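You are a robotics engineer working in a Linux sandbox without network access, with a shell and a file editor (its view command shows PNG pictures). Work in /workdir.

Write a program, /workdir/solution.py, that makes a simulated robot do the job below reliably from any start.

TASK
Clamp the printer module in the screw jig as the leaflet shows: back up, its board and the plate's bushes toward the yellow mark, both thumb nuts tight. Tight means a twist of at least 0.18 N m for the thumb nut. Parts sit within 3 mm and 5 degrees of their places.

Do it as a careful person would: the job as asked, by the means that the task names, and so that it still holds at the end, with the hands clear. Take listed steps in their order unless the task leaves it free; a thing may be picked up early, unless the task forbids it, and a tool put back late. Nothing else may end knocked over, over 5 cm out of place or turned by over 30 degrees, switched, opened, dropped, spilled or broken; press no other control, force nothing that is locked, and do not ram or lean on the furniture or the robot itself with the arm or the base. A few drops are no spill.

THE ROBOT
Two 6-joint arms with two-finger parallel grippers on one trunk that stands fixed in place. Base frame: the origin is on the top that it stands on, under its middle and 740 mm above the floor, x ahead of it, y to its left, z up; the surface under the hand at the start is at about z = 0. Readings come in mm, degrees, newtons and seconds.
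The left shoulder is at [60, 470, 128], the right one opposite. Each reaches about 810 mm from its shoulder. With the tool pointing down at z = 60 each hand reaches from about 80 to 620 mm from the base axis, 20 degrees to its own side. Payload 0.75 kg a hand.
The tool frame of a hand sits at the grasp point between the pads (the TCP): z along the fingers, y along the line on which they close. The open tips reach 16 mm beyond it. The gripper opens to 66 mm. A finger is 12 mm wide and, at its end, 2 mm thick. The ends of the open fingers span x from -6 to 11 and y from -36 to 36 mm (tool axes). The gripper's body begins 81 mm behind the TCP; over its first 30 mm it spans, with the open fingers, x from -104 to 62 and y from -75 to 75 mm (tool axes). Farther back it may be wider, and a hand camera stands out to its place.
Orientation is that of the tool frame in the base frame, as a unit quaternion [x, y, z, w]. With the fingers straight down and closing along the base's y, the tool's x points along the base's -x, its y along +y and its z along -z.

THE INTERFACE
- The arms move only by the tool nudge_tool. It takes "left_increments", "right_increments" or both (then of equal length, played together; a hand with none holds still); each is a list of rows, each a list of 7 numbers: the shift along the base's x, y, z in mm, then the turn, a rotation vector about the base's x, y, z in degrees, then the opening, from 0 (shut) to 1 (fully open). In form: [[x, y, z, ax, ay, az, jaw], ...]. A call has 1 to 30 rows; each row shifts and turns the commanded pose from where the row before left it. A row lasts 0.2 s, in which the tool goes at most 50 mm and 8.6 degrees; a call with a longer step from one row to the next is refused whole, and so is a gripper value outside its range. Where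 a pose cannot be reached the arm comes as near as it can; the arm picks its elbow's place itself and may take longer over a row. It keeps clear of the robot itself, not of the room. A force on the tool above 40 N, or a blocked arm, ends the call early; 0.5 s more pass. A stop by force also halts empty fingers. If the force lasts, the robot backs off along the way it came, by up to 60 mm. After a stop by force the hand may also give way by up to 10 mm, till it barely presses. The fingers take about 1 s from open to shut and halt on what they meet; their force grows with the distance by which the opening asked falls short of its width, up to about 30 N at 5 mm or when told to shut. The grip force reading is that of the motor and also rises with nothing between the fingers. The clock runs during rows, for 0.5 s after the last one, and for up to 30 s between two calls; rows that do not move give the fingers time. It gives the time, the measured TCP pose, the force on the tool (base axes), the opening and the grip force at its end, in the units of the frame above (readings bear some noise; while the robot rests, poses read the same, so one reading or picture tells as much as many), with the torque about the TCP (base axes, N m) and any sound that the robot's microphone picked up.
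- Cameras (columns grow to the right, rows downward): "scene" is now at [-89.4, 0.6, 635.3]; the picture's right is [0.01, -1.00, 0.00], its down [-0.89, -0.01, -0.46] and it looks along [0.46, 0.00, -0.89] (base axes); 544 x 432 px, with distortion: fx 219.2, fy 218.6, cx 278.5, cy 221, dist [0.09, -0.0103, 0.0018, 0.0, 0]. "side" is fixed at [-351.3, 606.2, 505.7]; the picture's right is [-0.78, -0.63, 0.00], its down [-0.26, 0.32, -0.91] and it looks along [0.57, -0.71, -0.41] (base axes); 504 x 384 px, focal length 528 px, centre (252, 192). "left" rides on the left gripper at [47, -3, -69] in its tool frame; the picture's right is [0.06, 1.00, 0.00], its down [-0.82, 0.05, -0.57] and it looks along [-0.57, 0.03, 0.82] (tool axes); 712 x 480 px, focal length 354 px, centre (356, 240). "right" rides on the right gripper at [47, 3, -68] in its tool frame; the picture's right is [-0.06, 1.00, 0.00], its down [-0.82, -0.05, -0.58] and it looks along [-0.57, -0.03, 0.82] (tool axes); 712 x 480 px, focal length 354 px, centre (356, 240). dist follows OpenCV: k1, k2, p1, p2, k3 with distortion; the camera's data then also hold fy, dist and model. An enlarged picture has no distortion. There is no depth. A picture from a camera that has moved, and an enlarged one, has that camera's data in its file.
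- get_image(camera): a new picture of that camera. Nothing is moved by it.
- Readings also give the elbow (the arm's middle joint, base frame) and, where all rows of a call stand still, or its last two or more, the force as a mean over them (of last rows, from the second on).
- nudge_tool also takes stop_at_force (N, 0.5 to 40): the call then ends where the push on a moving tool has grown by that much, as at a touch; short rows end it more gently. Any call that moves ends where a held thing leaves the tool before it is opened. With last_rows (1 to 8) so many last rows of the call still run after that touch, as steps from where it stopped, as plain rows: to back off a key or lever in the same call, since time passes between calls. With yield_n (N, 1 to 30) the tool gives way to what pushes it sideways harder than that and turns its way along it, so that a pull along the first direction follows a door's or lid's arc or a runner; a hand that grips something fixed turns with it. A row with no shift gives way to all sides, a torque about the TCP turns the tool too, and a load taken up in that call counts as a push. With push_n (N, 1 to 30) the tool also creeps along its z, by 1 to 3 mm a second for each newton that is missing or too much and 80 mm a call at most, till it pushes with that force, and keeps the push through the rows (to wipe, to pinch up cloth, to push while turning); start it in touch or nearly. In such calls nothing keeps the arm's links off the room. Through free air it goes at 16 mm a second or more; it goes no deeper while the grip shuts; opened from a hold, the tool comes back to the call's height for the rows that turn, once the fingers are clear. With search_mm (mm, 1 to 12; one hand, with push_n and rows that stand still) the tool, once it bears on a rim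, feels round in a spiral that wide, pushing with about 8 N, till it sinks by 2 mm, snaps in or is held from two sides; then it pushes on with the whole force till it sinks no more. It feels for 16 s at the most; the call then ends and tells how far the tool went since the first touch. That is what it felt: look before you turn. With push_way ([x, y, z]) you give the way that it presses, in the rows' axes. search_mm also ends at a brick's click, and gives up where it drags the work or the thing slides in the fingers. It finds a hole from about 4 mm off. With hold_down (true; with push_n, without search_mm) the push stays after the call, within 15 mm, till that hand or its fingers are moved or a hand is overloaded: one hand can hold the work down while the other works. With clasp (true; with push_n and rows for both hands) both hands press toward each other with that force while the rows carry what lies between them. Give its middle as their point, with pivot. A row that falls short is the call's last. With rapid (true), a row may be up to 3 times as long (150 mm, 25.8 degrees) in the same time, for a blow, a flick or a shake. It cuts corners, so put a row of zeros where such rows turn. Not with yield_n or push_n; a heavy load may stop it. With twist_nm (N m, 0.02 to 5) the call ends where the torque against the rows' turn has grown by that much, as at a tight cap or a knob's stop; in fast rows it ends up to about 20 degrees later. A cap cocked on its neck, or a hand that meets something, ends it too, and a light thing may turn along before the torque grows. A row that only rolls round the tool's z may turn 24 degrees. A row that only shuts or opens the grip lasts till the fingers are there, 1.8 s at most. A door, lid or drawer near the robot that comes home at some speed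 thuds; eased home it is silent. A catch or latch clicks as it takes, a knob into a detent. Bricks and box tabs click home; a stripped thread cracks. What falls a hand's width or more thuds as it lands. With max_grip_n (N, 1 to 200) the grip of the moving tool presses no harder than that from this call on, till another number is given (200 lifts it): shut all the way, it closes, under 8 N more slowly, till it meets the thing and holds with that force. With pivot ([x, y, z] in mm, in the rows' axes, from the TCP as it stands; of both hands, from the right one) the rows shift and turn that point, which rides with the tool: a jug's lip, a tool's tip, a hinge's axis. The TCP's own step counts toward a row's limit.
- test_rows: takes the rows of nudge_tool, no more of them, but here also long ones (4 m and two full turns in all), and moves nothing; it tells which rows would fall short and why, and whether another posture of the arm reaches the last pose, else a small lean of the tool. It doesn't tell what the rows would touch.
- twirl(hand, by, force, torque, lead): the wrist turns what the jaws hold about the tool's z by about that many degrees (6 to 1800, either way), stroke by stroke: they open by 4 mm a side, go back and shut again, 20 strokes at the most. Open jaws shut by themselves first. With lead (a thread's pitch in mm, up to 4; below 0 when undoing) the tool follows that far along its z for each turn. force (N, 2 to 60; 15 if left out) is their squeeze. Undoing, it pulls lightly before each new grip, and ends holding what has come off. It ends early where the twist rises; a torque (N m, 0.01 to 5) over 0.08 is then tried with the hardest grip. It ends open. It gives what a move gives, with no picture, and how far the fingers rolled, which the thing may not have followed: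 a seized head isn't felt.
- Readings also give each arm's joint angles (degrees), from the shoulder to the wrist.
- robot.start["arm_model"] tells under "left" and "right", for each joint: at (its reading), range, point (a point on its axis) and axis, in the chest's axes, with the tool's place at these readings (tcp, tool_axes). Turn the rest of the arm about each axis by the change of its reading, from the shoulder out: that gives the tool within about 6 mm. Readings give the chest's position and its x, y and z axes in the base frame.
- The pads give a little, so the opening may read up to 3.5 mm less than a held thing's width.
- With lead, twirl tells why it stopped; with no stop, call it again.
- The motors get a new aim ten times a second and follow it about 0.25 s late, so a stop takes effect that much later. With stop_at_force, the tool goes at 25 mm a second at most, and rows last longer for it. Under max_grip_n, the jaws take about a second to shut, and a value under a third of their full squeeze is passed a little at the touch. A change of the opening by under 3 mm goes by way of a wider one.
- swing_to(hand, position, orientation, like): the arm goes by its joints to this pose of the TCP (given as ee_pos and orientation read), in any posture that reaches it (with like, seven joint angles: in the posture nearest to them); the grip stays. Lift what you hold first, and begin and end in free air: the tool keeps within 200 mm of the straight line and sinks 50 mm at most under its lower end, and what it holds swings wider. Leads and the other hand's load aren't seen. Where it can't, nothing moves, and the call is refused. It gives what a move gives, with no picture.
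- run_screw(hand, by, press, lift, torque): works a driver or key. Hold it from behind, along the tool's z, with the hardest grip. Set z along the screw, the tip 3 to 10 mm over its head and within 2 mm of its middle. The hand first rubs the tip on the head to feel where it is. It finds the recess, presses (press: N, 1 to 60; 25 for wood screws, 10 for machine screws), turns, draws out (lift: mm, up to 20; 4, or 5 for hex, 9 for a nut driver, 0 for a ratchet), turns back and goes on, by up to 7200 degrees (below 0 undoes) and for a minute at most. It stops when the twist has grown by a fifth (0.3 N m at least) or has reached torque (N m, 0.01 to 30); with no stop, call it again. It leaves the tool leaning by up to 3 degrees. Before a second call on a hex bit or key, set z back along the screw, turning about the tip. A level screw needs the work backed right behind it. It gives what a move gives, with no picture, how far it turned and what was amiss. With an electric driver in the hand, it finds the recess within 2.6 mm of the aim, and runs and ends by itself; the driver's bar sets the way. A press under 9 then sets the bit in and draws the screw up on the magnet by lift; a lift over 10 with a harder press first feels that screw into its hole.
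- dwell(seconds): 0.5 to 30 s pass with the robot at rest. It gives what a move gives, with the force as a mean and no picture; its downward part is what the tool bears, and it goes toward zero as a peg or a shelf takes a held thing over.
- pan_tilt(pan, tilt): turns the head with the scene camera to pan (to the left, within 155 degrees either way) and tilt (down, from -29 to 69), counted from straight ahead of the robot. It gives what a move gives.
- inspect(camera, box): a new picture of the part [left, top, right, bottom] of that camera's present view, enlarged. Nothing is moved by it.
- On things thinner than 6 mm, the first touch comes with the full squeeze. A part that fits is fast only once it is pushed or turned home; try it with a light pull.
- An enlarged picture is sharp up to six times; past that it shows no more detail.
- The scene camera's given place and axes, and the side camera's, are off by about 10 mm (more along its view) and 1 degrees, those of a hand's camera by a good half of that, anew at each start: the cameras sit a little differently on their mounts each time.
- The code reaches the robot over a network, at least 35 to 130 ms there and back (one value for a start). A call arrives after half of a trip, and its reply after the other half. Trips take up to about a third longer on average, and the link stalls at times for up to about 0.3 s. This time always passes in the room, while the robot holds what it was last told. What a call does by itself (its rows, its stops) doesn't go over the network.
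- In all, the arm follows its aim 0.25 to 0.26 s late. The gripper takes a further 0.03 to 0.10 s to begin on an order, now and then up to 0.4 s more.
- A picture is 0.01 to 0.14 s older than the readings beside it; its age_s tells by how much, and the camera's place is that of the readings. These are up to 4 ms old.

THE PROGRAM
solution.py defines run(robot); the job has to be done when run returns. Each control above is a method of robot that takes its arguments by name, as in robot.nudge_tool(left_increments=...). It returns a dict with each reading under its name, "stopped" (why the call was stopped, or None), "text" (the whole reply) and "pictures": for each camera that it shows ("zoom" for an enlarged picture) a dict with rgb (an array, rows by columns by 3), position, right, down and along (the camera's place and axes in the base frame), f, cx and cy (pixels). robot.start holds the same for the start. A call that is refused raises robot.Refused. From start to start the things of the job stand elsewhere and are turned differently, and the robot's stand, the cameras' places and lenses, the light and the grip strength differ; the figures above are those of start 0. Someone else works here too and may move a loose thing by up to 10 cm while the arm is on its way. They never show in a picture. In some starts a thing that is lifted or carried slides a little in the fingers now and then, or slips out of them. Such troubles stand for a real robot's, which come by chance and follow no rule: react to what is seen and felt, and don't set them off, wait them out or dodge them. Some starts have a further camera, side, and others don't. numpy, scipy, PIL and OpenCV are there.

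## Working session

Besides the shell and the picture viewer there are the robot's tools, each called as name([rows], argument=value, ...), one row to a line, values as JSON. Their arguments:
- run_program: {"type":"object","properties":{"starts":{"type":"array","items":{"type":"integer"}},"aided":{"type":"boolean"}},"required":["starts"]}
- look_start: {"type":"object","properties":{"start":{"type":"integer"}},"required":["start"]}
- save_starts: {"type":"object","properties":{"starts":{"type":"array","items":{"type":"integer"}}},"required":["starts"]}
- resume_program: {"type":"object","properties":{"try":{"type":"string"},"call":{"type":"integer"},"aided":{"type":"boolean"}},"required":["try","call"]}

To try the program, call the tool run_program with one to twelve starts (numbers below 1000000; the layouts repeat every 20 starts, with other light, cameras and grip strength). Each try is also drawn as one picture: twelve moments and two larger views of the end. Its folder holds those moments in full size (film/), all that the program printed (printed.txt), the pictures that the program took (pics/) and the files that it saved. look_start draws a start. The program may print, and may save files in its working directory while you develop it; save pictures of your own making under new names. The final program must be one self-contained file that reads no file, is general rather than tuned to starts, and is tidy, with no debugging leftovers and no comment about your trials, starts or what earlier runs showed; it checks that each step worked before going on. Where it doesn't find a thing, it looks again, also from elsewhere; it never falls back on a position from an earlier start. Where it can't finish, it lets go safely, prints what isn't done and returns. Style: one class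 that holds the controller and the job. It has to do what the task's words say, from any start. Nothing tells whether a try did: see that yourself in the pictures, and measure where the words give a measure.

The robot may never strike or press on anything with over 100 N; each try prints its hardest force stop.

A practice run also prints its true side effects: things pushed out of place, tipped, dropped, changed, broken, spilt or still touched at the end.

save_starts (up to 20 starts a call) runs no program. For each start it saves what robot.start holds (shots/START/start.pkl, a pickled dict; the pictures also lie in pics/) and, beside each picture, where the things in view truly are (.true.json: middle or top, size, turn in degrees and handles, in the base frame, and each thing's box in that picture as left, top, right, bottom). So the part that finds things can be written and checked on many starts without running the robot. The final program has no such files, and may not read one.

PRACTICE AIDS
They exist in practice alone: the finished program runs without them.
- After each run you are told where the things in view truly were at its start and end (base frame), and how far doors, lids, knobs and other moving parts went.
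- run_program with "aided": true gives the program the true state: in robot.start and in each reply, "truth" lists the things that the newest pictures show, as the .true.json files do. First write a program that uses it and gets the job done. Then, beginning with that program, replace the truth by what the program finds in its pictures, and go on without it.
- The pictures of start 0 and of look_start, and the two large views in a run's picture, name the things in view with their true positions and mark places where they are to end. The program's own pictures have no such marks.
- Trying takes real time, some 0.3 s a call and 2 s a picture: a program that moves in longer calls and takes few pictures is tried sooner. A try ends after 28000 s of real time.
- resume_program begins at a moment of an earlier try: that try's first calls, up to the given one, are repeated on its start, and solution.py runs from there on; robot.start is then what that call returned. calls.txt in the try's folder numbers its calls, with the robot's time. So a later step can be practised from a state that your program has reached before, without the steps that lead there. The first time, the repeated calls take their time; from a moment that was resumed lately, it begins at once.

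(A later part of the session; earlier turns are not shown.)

```bash
cd /workdir && ls && wc -l src/*.py final.py && cat build.sh && cat src/a_vis.py
```

```text
build.sh
final.py
pics
runs
shots
solution.py
src
src_013
src_016
src_017
src_022
start0
w
   387 src/a_vis.py
     2 src/aim.py
   183 src/b_things.py
   899 src/c_job.py
     8 src/state.py
    18 src/x1.py
    51 src/x2.py
    63 src/x3.py
    14 src/x4.py
    53 src/x5.py
   164 src/z_dev.py
  1469 final.py
  3311 total
#!/bin/sh
cd /workdir
cat src/a_vis.py src/b_things.py src/c_job.py > final.py
if [ "$1" = final ]; then cp final.py solution.py; else cat final.py src/z_dev.py $1 > solution.py; fi
python3 -c "import solution"
"""Clamps the printer module in the screw jig: nest, module, guide plate, two thumb nuts."""
from contextlib import suppress
from types import SimpleNamespace

import cv2
import numpy as np
from scipy.spatial import ConvexHull
from scipy.spatial.transform import Rotation


# ---------------------------------------------------------------- poses (4 x 4, mm and radians)

def pose(shift=(0, 0, 0), turn=(0, 0, 0)):
    """A pose from a shift and a rotation vector."""
    t = np.eye(4)
    t[:3, :3] = cv2.Rodrigues(np.array(turn, float))[0]
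    t[:3, 3] = shift
    return t


def level(x, y, z, yaw=0.0):
    """An upright pose, turned by yaw degrees."""
    return pose((x, y, z), (0, 0, np.radians(yaw)))


def pitched(degrees):
    """A pose that is turned about y."""
    return pose(turn=(0, np.radians(degrees), 0))


def inv(t):
    out = np.eye(4)
    out[:3, :3] = t[:3, :3].T
    out[:3, 3] = -t[:3, :3].T @ t[:3, 3]
    return out


def twist(t):
    """The shift and the rotation vector of a pose."""
    return np.r_[t[:3, 3], Rotation.from_matrix(t[:3, :3]).as_rotvec()]


def apply(t, points):
    return np.asarray(points, float) @ t[:3, :3].T + t[:3, 3]


def adjoint(t):
    """Carries a small motion from the frame t into the frame that t is given in."""
    out = np.zeros((6, 6))
    out[:3, :3] = out[3:, 3:] = t[:3, :3]
    out[:3, 3:] = np.cross(t[:3, 3], t[:3, :3].T).T
    return out


def spread(mm, degrees):
    """A covariance of a pose from standard deviations, one or three each."""
    return np.diag(np.r_[np.broadcast_to(mm, 3), np.radians(np.broadcast_to(degrees, 3))] ** 2)


# ---------------------------------------------------------------- shapes, made of convex bodies

COLOURS = {"mat": (55, 130, 140), "steel": (185, 190, 195), "brown": (165, 112, 68), "red": (200, 65, 58),
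           "yellow": (215, 185, 45), "black": (42, 44, 48), "white": (230, 232, 232), "bore": (105, 80, 15),
           "grey": (105, 110, 114), "brass": (240, 220, 130), "mixed": (0, 0, 0)}
MAT, MIXED = 0, len(COLOURS) - 1


def tint(rgb):
    """Colour as warmth, greenness and lightness, which change little with the light."""
    rgb = np.asarray(rgb, np.float32)
    r, g, b = rgb[..., 0], rgb[..., 1], rgb[..., 2]
    total = r + g + b + 45
    return np.stack([(r - b) / total, (g - (r + b) / 2) / total, 0.22 * np.log(total)], -1)


TINTS = tint(list(COLOURS.values()))


def box(colour, xs, ys, zs, bevel=0.0, holes=()):
    """A block, with a bevel round its top and upright holes (x, y, radius)."""
    rings = [(0, zs[0]), (0, zs[1] - bevel), (bevel, zs[1])]
    return colour, [(x, y, z) for b, z in rings for x in (min(xs) + b, max(xs) - b)
                    for y in (min(ys) + b, max(ys) - b)], holes


def disc(colour, x, y, radius, zs, bevel=0.0, holes=(), sides=24):
    angles = np.arange(sides) * 2 * np.pi / sides
    rings = [(radius, zs[0]), (radius, zs[1] - bevel), (radius - bevel, zs[1])]
    k = 2 / (1 + np.cos(np.pi / sides))
    return colour, [(x + k * r * np.cos(a), y + k * r * np.sin(a), z) for r, z in rings for a in angles], holes


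def bar(colour, xs, profile):
    """A prism along x, from the corners (y, z) of its profile."""
    return colour, [(x, y, z) for x in xs for y, z in profile], ()


def arc(y, z, radius, degrees):
    return [(y + radius * np.cos(a), z + radius * np.sin(a)) for a in np.radians(degrees)]


def shape(*bodies):
    """The planes, bounds, edges and rims of convex bodies, each given as colour, corners and holes."""
    planes, bounds, edges, rims = [], [], [], []
    for n, (_, corners, holes) in enumerate(bodies):
        hull = ConvexHull(np.unique(np.round(corners, 6), axis=0))
        faces = hull.equations
        planes.append(faces[np.unique(faces.round(3), axis=0, return_index=True)[1]])
        bounds.append(np.c_[np.r_[np.eye(3), -np.eye(3)], np.r_[-hull.max_bound, hull.min_bound]])
        for i, (triangle, beside) in enumerate(zip(hull.simplices, hull.neighbors)):
            for k, j in enumerate(beside):
                if i < j and faces[i, :3] @ faces[j, :3] < 0.99999:
                    edges.append(np.r_[hull.points[np.delete(triangle, k)].ravel(), faces[i, :3], faces[j, :3], n])
        for x, y, radius in holes:
            for z in (hull.min_bound[2], hull.max_bound[2]):
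                for a in np.arange(32) * np.pi / 16:
                    c, s = np.cos(a), np.sin(a)
                    rims.append((x + radius * c, y + radius * s, z, -s, c, 0, n, radius * np.pi / 16))
    return SimpleNamespace(planes=planes, bounds=bounds, edges=np.array(edges), rims=np.reshape(rims, (-1, 8)),
                           colours=np.array([list(COLOURS).index(body[0]) for body in bodies]),
                           corners=np.vstack([body[1] for body in bodies]), holes=[body[2] for body in bodies])


def cast(model, at, rays):
    """Depth and colour of what rays from the camera meet first on a shape that is at this pose."""
    eye, rays = inv(at)[:3, 3], np.float32(at[:3, :3].T @ rays.T)
    nearness, colour = np.full(rays.shape[1], 1e-9, np.float32), np.full(rays.shape[1], MAT)
    for planes, own, holes in zip(model.planes, model.colours, model.holes):
        gaps = planes[:, :3] @ eye + planes[:, 3] + 1e-9
        crossing = np.float32(planes[:, :3] / -gaps[:, None]) @ rays
        enter, leave = crossing[gaps > 0].min(0, initial=1), crossing[gaps < 0].max(0, initial=1e-9)
        hit = (enter > leave) & (enter > nearness)
        for x, y, radius in holes:
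            ends = [np.hypot(*((eye[:2] - (x, y))[:, None] + rays[:2, hit] / end[hit])) for end in (enter, leave)]
            hit[hit] = np.maximum(*ends) > radius
        nearness[hit], colour[hit] = enter[hit], own
    return 1 / nearness, colour


# ---------------------------------------------------------------- pictures

def prepare(picture):
    """A picture without distortion, with its tints and the camera's pose as given."""
    rgb, f, centre = np.asarray(picture["rgb"]), picture["f"], np.array([picture["cx"], picture["cy"]], float)
    if picture.get("dist") is not None:
        lens = np.array([[f, 0, centre[0] - 0.5], [0, picture.get("fy", f), centre[1] - 0.5], [0, 0, 1]])
        ideal = lens.copy()
        ideal[1, 1] = f
        rgb = cv2.undistort(rgb, lens, np.array(picture["dist"], float), None, ideal)
    given = np.eye(4)
    given[:3, :3] = Rotation.from_matrix(np.c_[picture["right"], picture["down"], picture["along"]]).as_matrix()
    given[:3, 3] = picture["position"]
    smooth = cv2.GaussianBlur(rgb.astype(np.float32), (0, 0), 0.6)
    return SimpleNamespace(rgb=smooth, tints=tint(smooth), f=f, centre=centre - 0.5, given=given,
                           size=np.array(rgb.shape[1::-1]))


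def project(view, points):
    return view.centre + view.f * points[..., :2] / np.maximum(points[..., 2:], 1.0)


def rays_of(view, pixels):
    return np.c_[(pixels - view.centre) / view.f, np.ones(len(pixels))]


def sample(image, pixels):
    pixels = pixels.astype(np.float32)
    return cv2.remap(image, pixels[..., 0], pixels[..., 1], cv2.INTER_LINEAR, borderMode=cv2.BORDER_REPLICATE)


def outline(view, model, at, others=(), step=4.0):
    """Points of a shape, in its own frame, where the view must show a border between two colours.

    others may hide it: each a shape, its pose, and whether that is given in this shape's frame or the camera's."""
    eye = inv(at)[:3, 3]
    e = model.edges
    e = e[np.sum((e[:, :3] - eye) * e[:, 6:9], 1) * np.sum((e[:, :3] - eye) * e[:, 9:12], 1) < 0]
    run = e[:, 3:6] - e[:, :3]
    length = np.linalg.norm(run, axis=1)
    pitch = step * max(apply(at, model.corners)[:, 2].mean(), 40) / view.f
    marks = np.arange(pitch / 2, length.sum(), pitch)
    k = np.searchsorted(np.cumsum(length), marks)
    rims = model.rims[::max(1, int(pitch / model.rims[0, 7]))] if len(model.rims) else model.rims
    points = np.r_[e[k, 3:6] - run[k] * ((np.cumsum(length)[k] - marks) / length[k])[:, None], rims[:, :3]]
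    along = np.r_[run[k] / length[k, None], rims[:, 3:6]]
    own = model.colours[np.r_[e[k, 12], rims[:, 6]].astype(int)]

    seen = apply(at, points)
    pixels = project(view, seen)
    keep = (seen[:, 2] > 15) & np.all((pixels > 4) & (pixels < view.size - 5), 1) & (own != MIXED)
    points, along, own, seen, pixels = points[keep], along[keep], own[keep], seen[keep], pixels[keep]
    normals = (project(view, apply(at, points + 0.05 * along)) - pixels)[:, ::-1] * (1, -1)
    normals /= np.linalg.norm(normals, axis=1)[:, None] + 1e-12

    rays = rays_of(view, (pixels[:, None] + normals[:, None] * np.c_[[-2.5, -0.4, 0.4, 2.5]]).reshape(-1, 2))
    depth, colour = cast(model, at, rays)
    mine = colour != MAT
    for other, there, rides in others:
        d, c = cast(other, at @ there if rides else there, rays)
        mine &= d >= depth
        colour, depth = np.where(d < depth, c, colour), np.minimum(d, depth)
    colour, depth, mine = colour.reshape(-1, 4), depth.reshape(-1, 4), mine.reshape(-1, 4)
    flip = colour[:, 1] != own
    for table in (colour, depth, mine):
        table[flip] = table[flip, ::-1]
    normals[flip] *= -1
    keep = ((colour[:, 0] == own) & (colour[:, 1] == own) & mine[:, 1] & (colour[:, 2] == colour[:, 3])
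            & (colour[:, 2] != own) & (colour[:, 2] != MIXED) & (depth[:, 2] > seen[:, 2] - 2)
            & (depth[:, 1] > seen[:, 2] - 8))
    change = TINTS[colour[keep, 2]] - TINTS[own[keep]]
    return SimpleNamespace(points=points[keep], normals=normals[keep], inside=own[keep], outside=colour[keep, 2],
                           change=change / np.sum(change ** 2, 1)[:, None])


def borders(view, line, at, reach):
    """Where the picture shows each point's border, within reach pixels, and whether it shows one."""
    pixels = project(view, apply(at, line.points))
    half = int(2 * reach) + 8
    offsets = np.arange(-half, half + 1) / 2
    spots = pixels[:, None] + line.normals[:, None] * offsets[:, None]
    sideways = line.normals[:, None, ::-1] * (1, -1)
    rgb = sum(sample(view.rgb, spots + k * sideways) for k in (-1, 0, 1)) / 3
    profile = np.sum(tint(rgb) * line.change[:, None], 2)
    rise = profile[:, 8:] - profile[:, :-8]
    sharp = np.linalg.norm(rgb[:, 2:] - rgb[:, :-2], axis=2)
    before, peak, after = sharp[:, 2:-4], sharp[:, 3:-3], sharp[:, 4:-2]
    offsets = offsets[4:-4]
    score = np.clip(rise, 0, 0.7) * np.sqrt(peak) * np.exp(-0.5 * (offsets / reach) ** 2)
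    score *= (peak >= before) & (peak > after) & (rise > 0.15) & (peak > 4)
    rows, best = np.arange(len(pixels)), score.argmax(1)
    a, b, c = before[rows, best], peak[rows, best], after[rows, best]
    shift = offsets[best] + 0.25 * (a - c) / np.minimum(a - 2 * b + c, -1e-6)
    found = score[rows, best] > 0
    return pixels + line.normals * np.where(found, shift, 0)[:, None], found


def slopes(view, line, at):
    """How far each point's border moves across itself in the picture with each motion of the shape."""
    seen = apply(at, line.points)
    pull = np.c_[line.normals, -np.sum(line.normals * seen[:, :2], 1) / seen[:, 2]]
    pull = pull * (view.f / seen[:, 2:]) @ at[:3, :3]
    return np.c_[pull, np.cross(line.points, pull)]


def fit(view, model, guess, doubt, others):
    """The pose of a shape in the camera's frame that fits the picture's borders, with its information.

    doubt is the covariance of guess in the shape's frame."""
    at, prior = rough(view, model, guess, doubt, others), np.linalg.inv(doubt)
    for span in (6, 4, 2.5):
        line = outline(view, model, at, others, step=6.0 if span > 4 else 4.0)
        if len(line.points) < 8:
            return SimpleNamespace(at=at, support=0.0, count=0)
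        target, found = borders(view, line, at, span)
        for scale in (span / 2, span / 3, span / 5, span / 6):
            miss = np.sum((target - project(view, apply(at, line.points))) * line.normals, 1)
            slope = slopes(view, line, at)
            weight = found / (1 + (miss / scale) ** 2) ** 2 / (3 * scale) ** 2
            info = slope.T * weight @ slope
            step = np.linalg.solve(info + prior, slope.T @ (weight * miss) - prior @ twist(inv(guess) @ at))
            at = at @ pose(step[:3], step[3:])
    good = found & (np.abs(miss) < 1.5)
    share, worth = np.minimum(1, 30 / np.bincount(line.inside)[line.inside]), min(1, 80 / len(good))
    return SimpleNamespace(at=at, info=worth * info, pull=worth * (info + prior) @ twist(inv(guess) @ at),
                           support=np.average(good, weights=share), count=int(good.sum()))


def rough(view, model, guess, doubt, others):
    """The pose, among many drawn from the doubt about guess, that brings the outline nearest to its borders."""
    chance, best, cloud = np.random.default_rng(0), np.zeros(6), 3 * doubt
    for _ in range(7):
        line = outline(view, model, guess @ pose(best[:3], best[3:]), others, step=9.0)
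        if len(line.points) < 8:
            break
        draws = np.r_[[best], chance.multivariate_normal(best, cloud, 700)]
        moved = line.points @ Rotation.from_rotvec(draws[:, 3:]).as_matrix().transpose(0, 2, 1) + draws[:, None, :3]
        pixels = project(view, apply(guess, moved))
        scatter = np.median(np.linalg.norm(pixels - pixels[0], axis=2))
        if scatter < 3:
            break
        gap = np.clip(scatter / 4, 2, 14)
        blurred = cv2.GaussianBlur(view.tints, (0, 0), gap / 2)
        rise = sample(blurred, pixels + gap * line.normals) - sample(blurred, pixels - gap * line.normals)
        far = np.sum(draws @ np.linalg.inv(doubt) * draws, 1)
        order = np.argsort(0.004 * far - np.clip(np.sum(rise * line.change, 2), -0.3, 0.8).mean(1))
        best, cloud = draws[order[0]], np.cov(draws[order[:25]].T) + 0.03 * cloud
    return guess @ pose(best[:3], best[3:])


def stud_top(view, at, middle):
    """Like a fit, for the flat top of a bright stud: an even disc, bordered all round, near this point of a shape."""
    steps, angles = np.arange(-5, 5.1, 0.2), np.arange(24) * np.pi / 12
    shifts = np.array([(x, y, 0) for x in steps for y in steps if np.hypot(x, y) < 5])
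    ring = np.c_[np.cos(angles), np.sin(angles), 0 * angles]
    core, inside, outside = [sample(view.rgb, project(view, apply(at, middle + shifts[:, None] + radius * ring)))
                             for radius in (0.6, 1.4, 2.4)]
    uneven = np.linalg.norm(inside - core.mean(1, keepdims=True), axis=2).mean(1)
    score = np.log(np.linalg.norm(outside - inside, axis=2) + 1).mean(1) - np.log(uneven + 10)
    best, ray = shifts[score.argmax()], middle - inv(at)[:3, 3]
    rival = score[np.linalg.norm(shifts - best, axis=1) > 1.5].max()
    slope = np.c_[np.eye(2), -ray[:2] / ray[2]] @ adjoint(pose(-middle))[:3]
    return SimpleNamespace(info=slope.T @ slope / 0.2 ** 2, pull=slope.T @ best[:2] / 0.2 ** 2,
                           good=score.max() > max(rival + 0.15, 0.9))


def colours_in(rgb, shown=True):
    """For each colour, where a picture shows it."""
    hue, strength, light = cv2.split(cv2.cvtColor(rgb, cv2.COLOR_RGB2HSV))
    mat = shown & (hue > 150) & (hue < 215) & (strength > 0.12)
    usual = np.median(light[mat]) if mat.any() else 128
    masks = {"mat": mat & ((strength > 0.4) | (light > 0.9 * usual)),
             "white": (strength < 0.25) & (light > 0.9 * usual),
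             "black": (strength < 0.45) & (light < 0.9 * usual),
             "red": ((hue > 340) | (hue < 14)) & (strength > 0.3),
             "brown": (hue > 14) & (hue < 42) & (strength > 0.2),
             "yellow": (hue > 42) & (hue < 90) & (strength > 0.2) & (light > 0.6 * usual)}
    glare = ((hue > 35) & (hue < 150) & (strength > 0.03) | (strength < 0.1) & (light > 243)) & (light > 1.1 * usual)
    masks["brass"] = masks["yellow"] | glare
    return {colour: (mask & shown).astype(np.float32) for colour, mask in masks.items()}


def matches(view, camera, model, spot, attitudes, floor):
    """For each attitude, the pose near the spot in which a shape's colours cover the view's best; the best first."""
    middle = (model.corners.min(0) + model.corners.max(0)) / 2
    radius = np.linalg.norm(model.corners - middle, axis=1).max()
    seen, half = apply(inv(camera), spot), 30 + int(30 * min(1, 50 / radius))
    cell = view.f * radius / seen[2] / 29
    grid = project(view, seen) + cell * np.dstack(np.mgrid[-half:half + 1, -half:half + 1][::-1])
    masks = {colour: sample(cv2.GaussianBlur(mask, (0, 0), cell / 3), grid)
             for colour, mask in colours_in(view.rgb).items()}
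    masks["steel"], masks["mixed"] = masks["white"], (1 - masks["mat"]) / 2
    merits = {n: 1.5 * masks.get(colour, masks["mixed"]) - 0.5 * masks["mat"] - 0.5
              for n, colour in enumerate(COLOURS) if n in model.colours}

    def stand(attitude, pixel):
        ray = camera[:3, :3] @ rays_of(view, pixel[None])[0]
        height = floor + model.corners[:, 2].min() - apply(attitude, model.corners - middle)[:, 2].min()
        return pose(camera[:3, 3] + ray * (height - camera[2, 3]) / ray[2]) @ attitude @ pose(-middle)

    rays, found = rays_of(view, grid[half - 30:half + 31, half - 30:half + 31].reshape(-1, 2)), []
    for attitude in attitudes:
        stencil = cast(model, inv(camera) @ stand(attitude, grid[half, half]), rays)[1].reshape(61, 61)
        score = sum(cv2.matchTemplate(merit, np.float32(stencil == n), cv2.TM_CCORR) for n, merit in merits.items())
        _, best, _, (column, row) = cv2.minMaxLoc(score)
        found.append((best, stand(attitude, grid[row + 30, column + 30])))
    return [at for best, at in sorted(found, key=lambda entry: -entry[0]) if best > 0]


GRID = 3.0
TABLE = np.stack(np.meshgrid(np.arange(-60, 660, GRID), np.arange(-600, 600, GRID), indexing="ij"), -1)


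def table_colours(view, camera):
    """For each colour, the points of the table's grid where the view shows it."""
    seen = apply(inv(camera), np.dstack([TABLE, np.full(TABLE.shape[:2], 10.0)]))
    pixels = project(view, seen)
    return colours_in(sample(view.rgb, pixels),
                      (seen[..., 2] > 20) & np.all((pixels > 0) & (pixels < view.size - 1), 2))


def mat_edge(view, camera, side):
    """How far to one side the mat is seen to go; beyond that a wall may stand."""
    ys = np.arange(300, 800, 5)
    seen = apply(inv(camera), [[(x, side * y, 0) for y in ys] for x in range(200, 480, 5)])
    hue, strength, _ = cv2.split(cv2.cvtColor(sample(view.rgb, project(view, seen)), cv2.COLOR_RGB2HSV))
    strength *= (hue > 150) & (hue < 215)
    return ys[np.mean(strength > 0.7 * np.percentile(strength, 92), 0) > 0.1].max(initial=0)


def patches(masks, colour, size, front=False):
    """Middles and turns of patches of this colour and size with mat round them, or in front, the likeliest first."""
    apart = (masks["mat"] + 1 - masks[colour]) / 2
    half = int(np.hypot(*size) / 2 / GRID) + 7
    offsets = GRID * np.dstack(np.mgrid[-half:half + 1, -half:half + 1])
    turns, scores = np.arange(-30, 31, 2) if front else np.arange(-90, 90, 6) if size[0] != size[1] else [0], []
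    for turn in turns:
        local = offsets @ level(0, 0, 0, turn)[:2, :2]
        beyond = np.max(np.abs(local) - np.array(size) / 2, 2)
        core, ring = beyond < 0, (beyond > 7) & (beyond < 19) & ((local[..., 0] < -size[0] / 2) | (not front))
        scores.append(cv2.filter2D(masks[colour], -1, core / core.sum(), borderType=cv2.BORDER_CONSTANT)
                      * cv2.filter2D(apart, -1, ring / ring.sum(), borderType=cv2.BORDER_CONSTANT) ** 2)
    score, found = np.max(scores, 0), []
    while len(found) < 4 and score.max() > 0.15:
        cell = np.unravel_index(score.argmax(), score.shape)
        found.append((*TABLE[cell], turns[np.argmax([s[cell] for s in scores])]))
        score[np.linalg.norm(TABLE - TABLE[cell], axis=2) < size[0]] = 0
    return found
```

```bash
cd /workdir && cat src/b_things.py
```

```text
# ---------------------------------------------------------------- the things (z up from the foot, y toward the mark)

SIDES = (-1, 1)
STUD, BED, POST_TOP, STUD_TOP = 58.0, 12.0, 49.5, 62.0

JIG = shape(
    box("steel", (-89.4, 89.4), (-59.45, 59.45), (11.3, 11.5)),
    box("yellow", (-65.1, 65.1), (44.4, 57.5), (12.7, 12.8)),
    box("mixed", (-65.1, 65.1), (57.5, 60), (11, 12.8)),
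    *[("grey", [(80 * s + 4.5 * np.sin(a), 50 * r + 4.5 * np.cos(a), z) for a in np.arange(6) * np.pi / 3
                for z in (BED, 14.3)], ()) for s in SIDES for r in SIDES],
    *[disc("grey", STUD * s, 0, 6.05, (BED, 44)) for s in SIDES],
    *[disc("mixed", STUD * s, 0, radius, zs, sides=12) for s in SIDES
      for radius, zs in ((6.05, (44, POST_TOP)), (3, (POST_TOP, STUD_TOP)))])

NEST = shape(
    box("brown", (-70, 70), (-34.85, 34.85), (0, 4.5), holes=[(STUD * s, 0, 6.9) for s in SIDES]),
    *[box("brown", (37.5 * s, 49.8 * s), (-34.85, 34.85), (4.5, 20.3), 1.7) for s in SIDES],
    *[box("brown", (24 * s, 39.5 * s), (31.2 * r, 34.85 * r), (4.5, 20.3), 1.5) for s in SIDES for r in SIDES])

CHEEK = [(-20, 2), (-27.7, 7.3), (-27.9, 15.9), (-21.7, 27.1), (-13, 32), (10.9, 32), (12.8, 25), (14, 2)]
MODULE = shape(
    bar("black", (-31, 31), arc(-5.9, 10.5, 21.7, range(40, 191, 10))),
    *[bar("black", (31 * s, 32.9 * s), CHEEK) for s in SIDES],
    box("black", (-28.4, 31.1), (12, 29.1), (4, 22.6)),
    box("black", (-35.9, -31.2), (16.1, 25.9), (9, 19.1)),
    box("steel", (-28.8, 28.8), (13.7, 15.7), (23.3, 23.8)),
    box("steel", (30.6, 34.3), (16.5, 27.3), (20.7, 23.4)),
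    *[disc("yellow", 21 * s, 22.5, 2.2, (22.7, 22.8), sides=16) for s in SIDES],
    bar("yellow", (-35.8, -35.5), arc(-4, 15.1, 10, range(0, 360, 20))),
    box("white", (8, 13.9), (19.6, 26), (22.8, 25.3)),
    box("white", (-13.4, -10), (20, 22.2), (23.6, 23.9)),
    box("white", (14.1, 19.9), (31, 34), (26.5, 30.9)),
    bar("brown", (-8.2, 2.1), [(28.5, 14), (33.1, 23.8), (34.4, 30.1)]),
    *[box("mixed", *sizes) for sizes in (
        ((-35.4, 35.5), (-20, 29), (0, 8.5)), ((-33, 33), (-27.5, -18), (0, 6)), ((-35, 35.5), (-20, 11), (8, 19)),
        ((-30.5, 30.5), (9.5, 13), (22, 26)), ((-31.2, -28.4), (12, 28.2), (4, 22.3)),
        ((31.1, 36), (16, 27), (8, 18)), ((11, 17), (28.5, 33), (19, 27)))])

PLATE = shape(
    box("red", (-70, 70), (-16, 31), (0, 6.1), holes=[(STUD * s, 0, 3.5) for s in SIDES]),
    box("black", (-15.6, 15.6), (-6.6, 6.6), (6.1, 22), 1.2),
    *[disc("steel", 21 * s, 22.55, 4.85, (6.1, 10)) for s in SIDES])

NUT = shape(disc("brass", 0, 0, 13.9, (5.5, 16), 0.3, sides=32), disc("bore", 0, 0, 3, (16, 16.1)),
            disc("mixed", 0, 0, 7, (0.2, 5.5), sides=12), disc("brass", 0, 0, 6.8, (0.1, 0.2), sides=12),
            disc("bore", 0, 0, 3, (0, 0.1)))

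LEAFLET = shape(("white", [(x, y, z) for x, z in ((-10, 0), (115, 270), (190, 0)) for y in (-220, 220)], ()))
ROBOT = shape(("black", [(x - 0.15 * z, y, z) for x, y, z in disc("black", 0, 0, 48, (0, 600), sides=12)[1]], ()),
              *[disc("black", 60, 470 * s, 105, (0, 130), sides=12) for s in SIDES])

HAND = shape(box("black", (-25, 25), (-60, 60), (-81, -40)), box("black", (20, 62), (-20, 20), (-81, -55)),
             box("black", (-30, 30), (-75, 75), (-240, -81)), box("black", (-104, 62), (-40, 40), (-240, -81)))

DOWN = pitched(180)
TIP = np.array([3.4, 0, 16])


def fingers(width):
    """The fingers in the tool's frame at this opening."""
    wedge = ([(x, y, 16) for x in (-1.5, 8.4) for y in (-0.1, 1.67)]
             + [(x, y, -30) for x in (-18.2, 17.4) for y in (4.55, 22.4)])
    root = [(x, y, -24) for x in (-17, 17) for y in (3, 21)] + [(x, y, -55) for x in (-28, 30) for y in (6, 34)]
    return shape(*[(colour, [(x, s * (width / 2 + y), z) for x, y, z in corners], ())
                   for s in SIDES for colour, corners in (("black", wedge), ("mixed", root))])


def hand_points(width):
    """Points on the outside of the hand, in the tool's frame, at this opening."""
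    tips = [(TIP[0] + x * (5 + 0.28 * up) - 0.08 * up, s * (width / 2 + y), 16 - up) for up in range(0, 71, 7)
            for x in (-1, 0, 1) for y in (0.1 * up, 1.7 + 0.45 * up) for s in SIDES]
    body = [(x, y, z) for x in (-104, -60, -20, 20, 62) for y in (-75, -35, 0, 35, 75) for z in (-81, -135)
            if abs(y) < 40 or abs(x) < 30]
    return np.array(tips + body + [(60, 0, -55), (0, 0, -240)])


def gap_to(model, points):
    """About how far the nearest of these points, in a shape's frame, is from it."""
    hulls = map(np.vstack, zip(model.planes, model.bounds))
    return min((planes[:, :3] @ points.T + planes[:, 3:]).max(0).min() for planes in hulls)


def vagueness(view, at, others):
    """How vaguely, in mm, a view would place the studs of a jig that is at this pose behind other shapes."""
    slope = slopes(view, outline(view, JIG, at, others, step=12), at) / 3
    doubt = np.linalg.inv(slope.T @ slope + np.linalg.inv(spread((5, 5, 3), (0.7, 0.7, 2))))
    return np.sqrt(doubt[0, 0] + doubt[1, 1] + doubt[5, 5] * STUD ** 2)


def grasps(tips, turns, leans, cost=0.0):
    """Poses of the tool on a thing, each with its cost: tips at a point, turned, leaning about the closing line."""
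    return [(level(*tip, turn) @ DOWN @ pitched(lean) @ pose(-TIP), cost + abs(lean) / 10)
            for tip in tips for turn in turns for lean in leans]


def lying(attitude):
    """The pose of a nut that touches the table in this attitude."""
    return raised(attitude, -apply(attitude, NUT.corners)[:, 2].min())


def tippers(tilt):
    """Grasps across the knob of a nut that is pitched by so many degrees, upright or leaning the same way."""
    return [(pose((0, 0, 10.7)) @ pitched(lean - tilt) @ DOWN @ level(0, 0, depth, turn) @ pose(-TIP), cost)
            for lean in (0, 20, 37, 44) for depth, shallow in ((5, 0), (1.5, 0.5))
            for turn, cost in ((0, shallow), (180, shallow + 1))]


UPRIGHT = [level(0, 0, 0, yaw) for yaw in range(0, 360, 10)]
ON_RIM = [turn @ pitched(90) for turn in UPRIGHT]
TUMBLED = [level(0, 0, 0, yaw) @ pose(turn=np.radians(tilt) * np.array([np.cos(a), np.sin(a), 0]))
           for tilt in (0, 15, 35, 60, 90, 135, 180) for a in np.arange(8 if tilt % 180 else 1) * np.pi / 4
           for yaw in range(0, 360, 15)]

# colour and size: its patch in a picture from above; width and opening: of the fingers on it and on the way to it;
# grasps: for putting it in place; lifts: further ones, for only moving it; slant: of the fingers' way down to it;
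# places: in the jig; entry: how far above its place it first may touch.
KINDS = {
    "jig": SimpleNamespace(model=JIG, colour="white", size=(180, 120)),
    "nest": SimpleNamespace(
        model=NEST, colour="brown", size=(140, 70), width=11.5, opening=32, slant=0,
        lifts=grasps([(43.7 * s, 0, 9) for s in SIDES], (90, -90), (0, 15, -15, 28, -28)),
        grasps=[grasp for s in SIDES for r in SIDES for lean in (0, 6, 12)
                for grasp in grasps([(43.7 * s, (18.2 - lean / 3) * r, 10)], [90 * r], [lean])],
        places=[level(0, 0, BED), level(0, 0, BED, 180)], entry=POST_TOP - BED),
    "module": SimpleNamespace(
        model=MODULE, colour="black", size=(64, 64), width=58, opening=66, slant=0.17, lifts=[],
        grasps=grasps([(0, 2.3, 9)], (0, 180), (0, 10, -10, 20, -20, 28, -28)),
        places=[level(0, 0, BED + 4.5)], entry=16),
    "plate": SimpleNamespace(
        model=PLATE, colour="red", size=(140, 47), width=30.5, opening=52, slant=0, lifts=[],
        grasps=[grasp for turn, cost in ((90, 0), (-90, 1.5))
                for grasp in grasps([(0, 0, 10)], [turn], (0, 10, -10, 20, -20), cost)],
        places=[level(0, 0, POST_TOP)], entry=STUD_TOP - POST_TOP),
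    "nut": SimpleNamespace(
        model=NUT, colour="brass", size=(26, 26), width=27, opening=48, slant=0,
        lifts=grasps([(0, 0, 6)], range(0, 360, 30), (15, -15, 28, -28)),
        grasps=[(level(0, 0, 20, turn) @ DOWN, 0) for turn in range(0, 360, 30)],
        places=[level(STUD * s, 0, POST_TOP + 6) for s in SIDES], entry=STUD_TOP - POST_TOP - 6),
}


# ---------------------------------------------------------------- the arm's joints

JOINTS = [0, 1, 3, 4, 5, 6]


def chain(arm, angles):
    """The tool's pose at these joint angles, and how it moves in its own frame with each joint."""
    at, slope = np.eye(4), np.zeros((6, 6))
    for j, (point, axis) in enumerate(zip(arm.points, arm.axes)):
        slope[:3, j], slope[3:, j] = at[:3, :3] @ point + at[:3, 3], at[:3, :3] @ axis
        turn = pose(turn=axis * (angles[j] - arm.rest[j]))
        turn[:3, 3] = point - turn[:3, :3] @ point
        at = at @ turn
    at = at @ arm.tool
    slope[:3] = np.cross(slope[3:].T, at[:3, 3] - slope[:3].T).T
    return at, np.r_[at[:3, :3].T @ slope[:3], at[:3, :3].T @ slope[3:]]


def joint(arm, angles, n):
    """Where one of the arm's joints is at these angles."""
    return apply(chain(arm, np.r_[angles[:n], arm.rest[n:]])[0] @ inv(arm.tool), arm.points[n])


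def solve(arm, target, angles):
    """Joint angles near these that bring the tool to the target, or None if there are none."""
    for _ in range(25):
        at, slope = chain(arm, angles)
        miss = twist(inv(at) @ target)
        if np.abs(miss).max() < 1e-5:
            return (angles + np.pi) % (2 * np.pi) - np.pi
        step = np.linalg.lstsq(slope, miss, rcond=None)[0]
        angles = angles + step / max(1, np.abs(step[:5]).max() / 0.4)
        angles[2] = max(angles[2], 0.25)
    return None


def raised(at, up, across=(0, 0)):
    """A pose after a shift along the base's axes."""
    return pose((*across, up)) @ at
```

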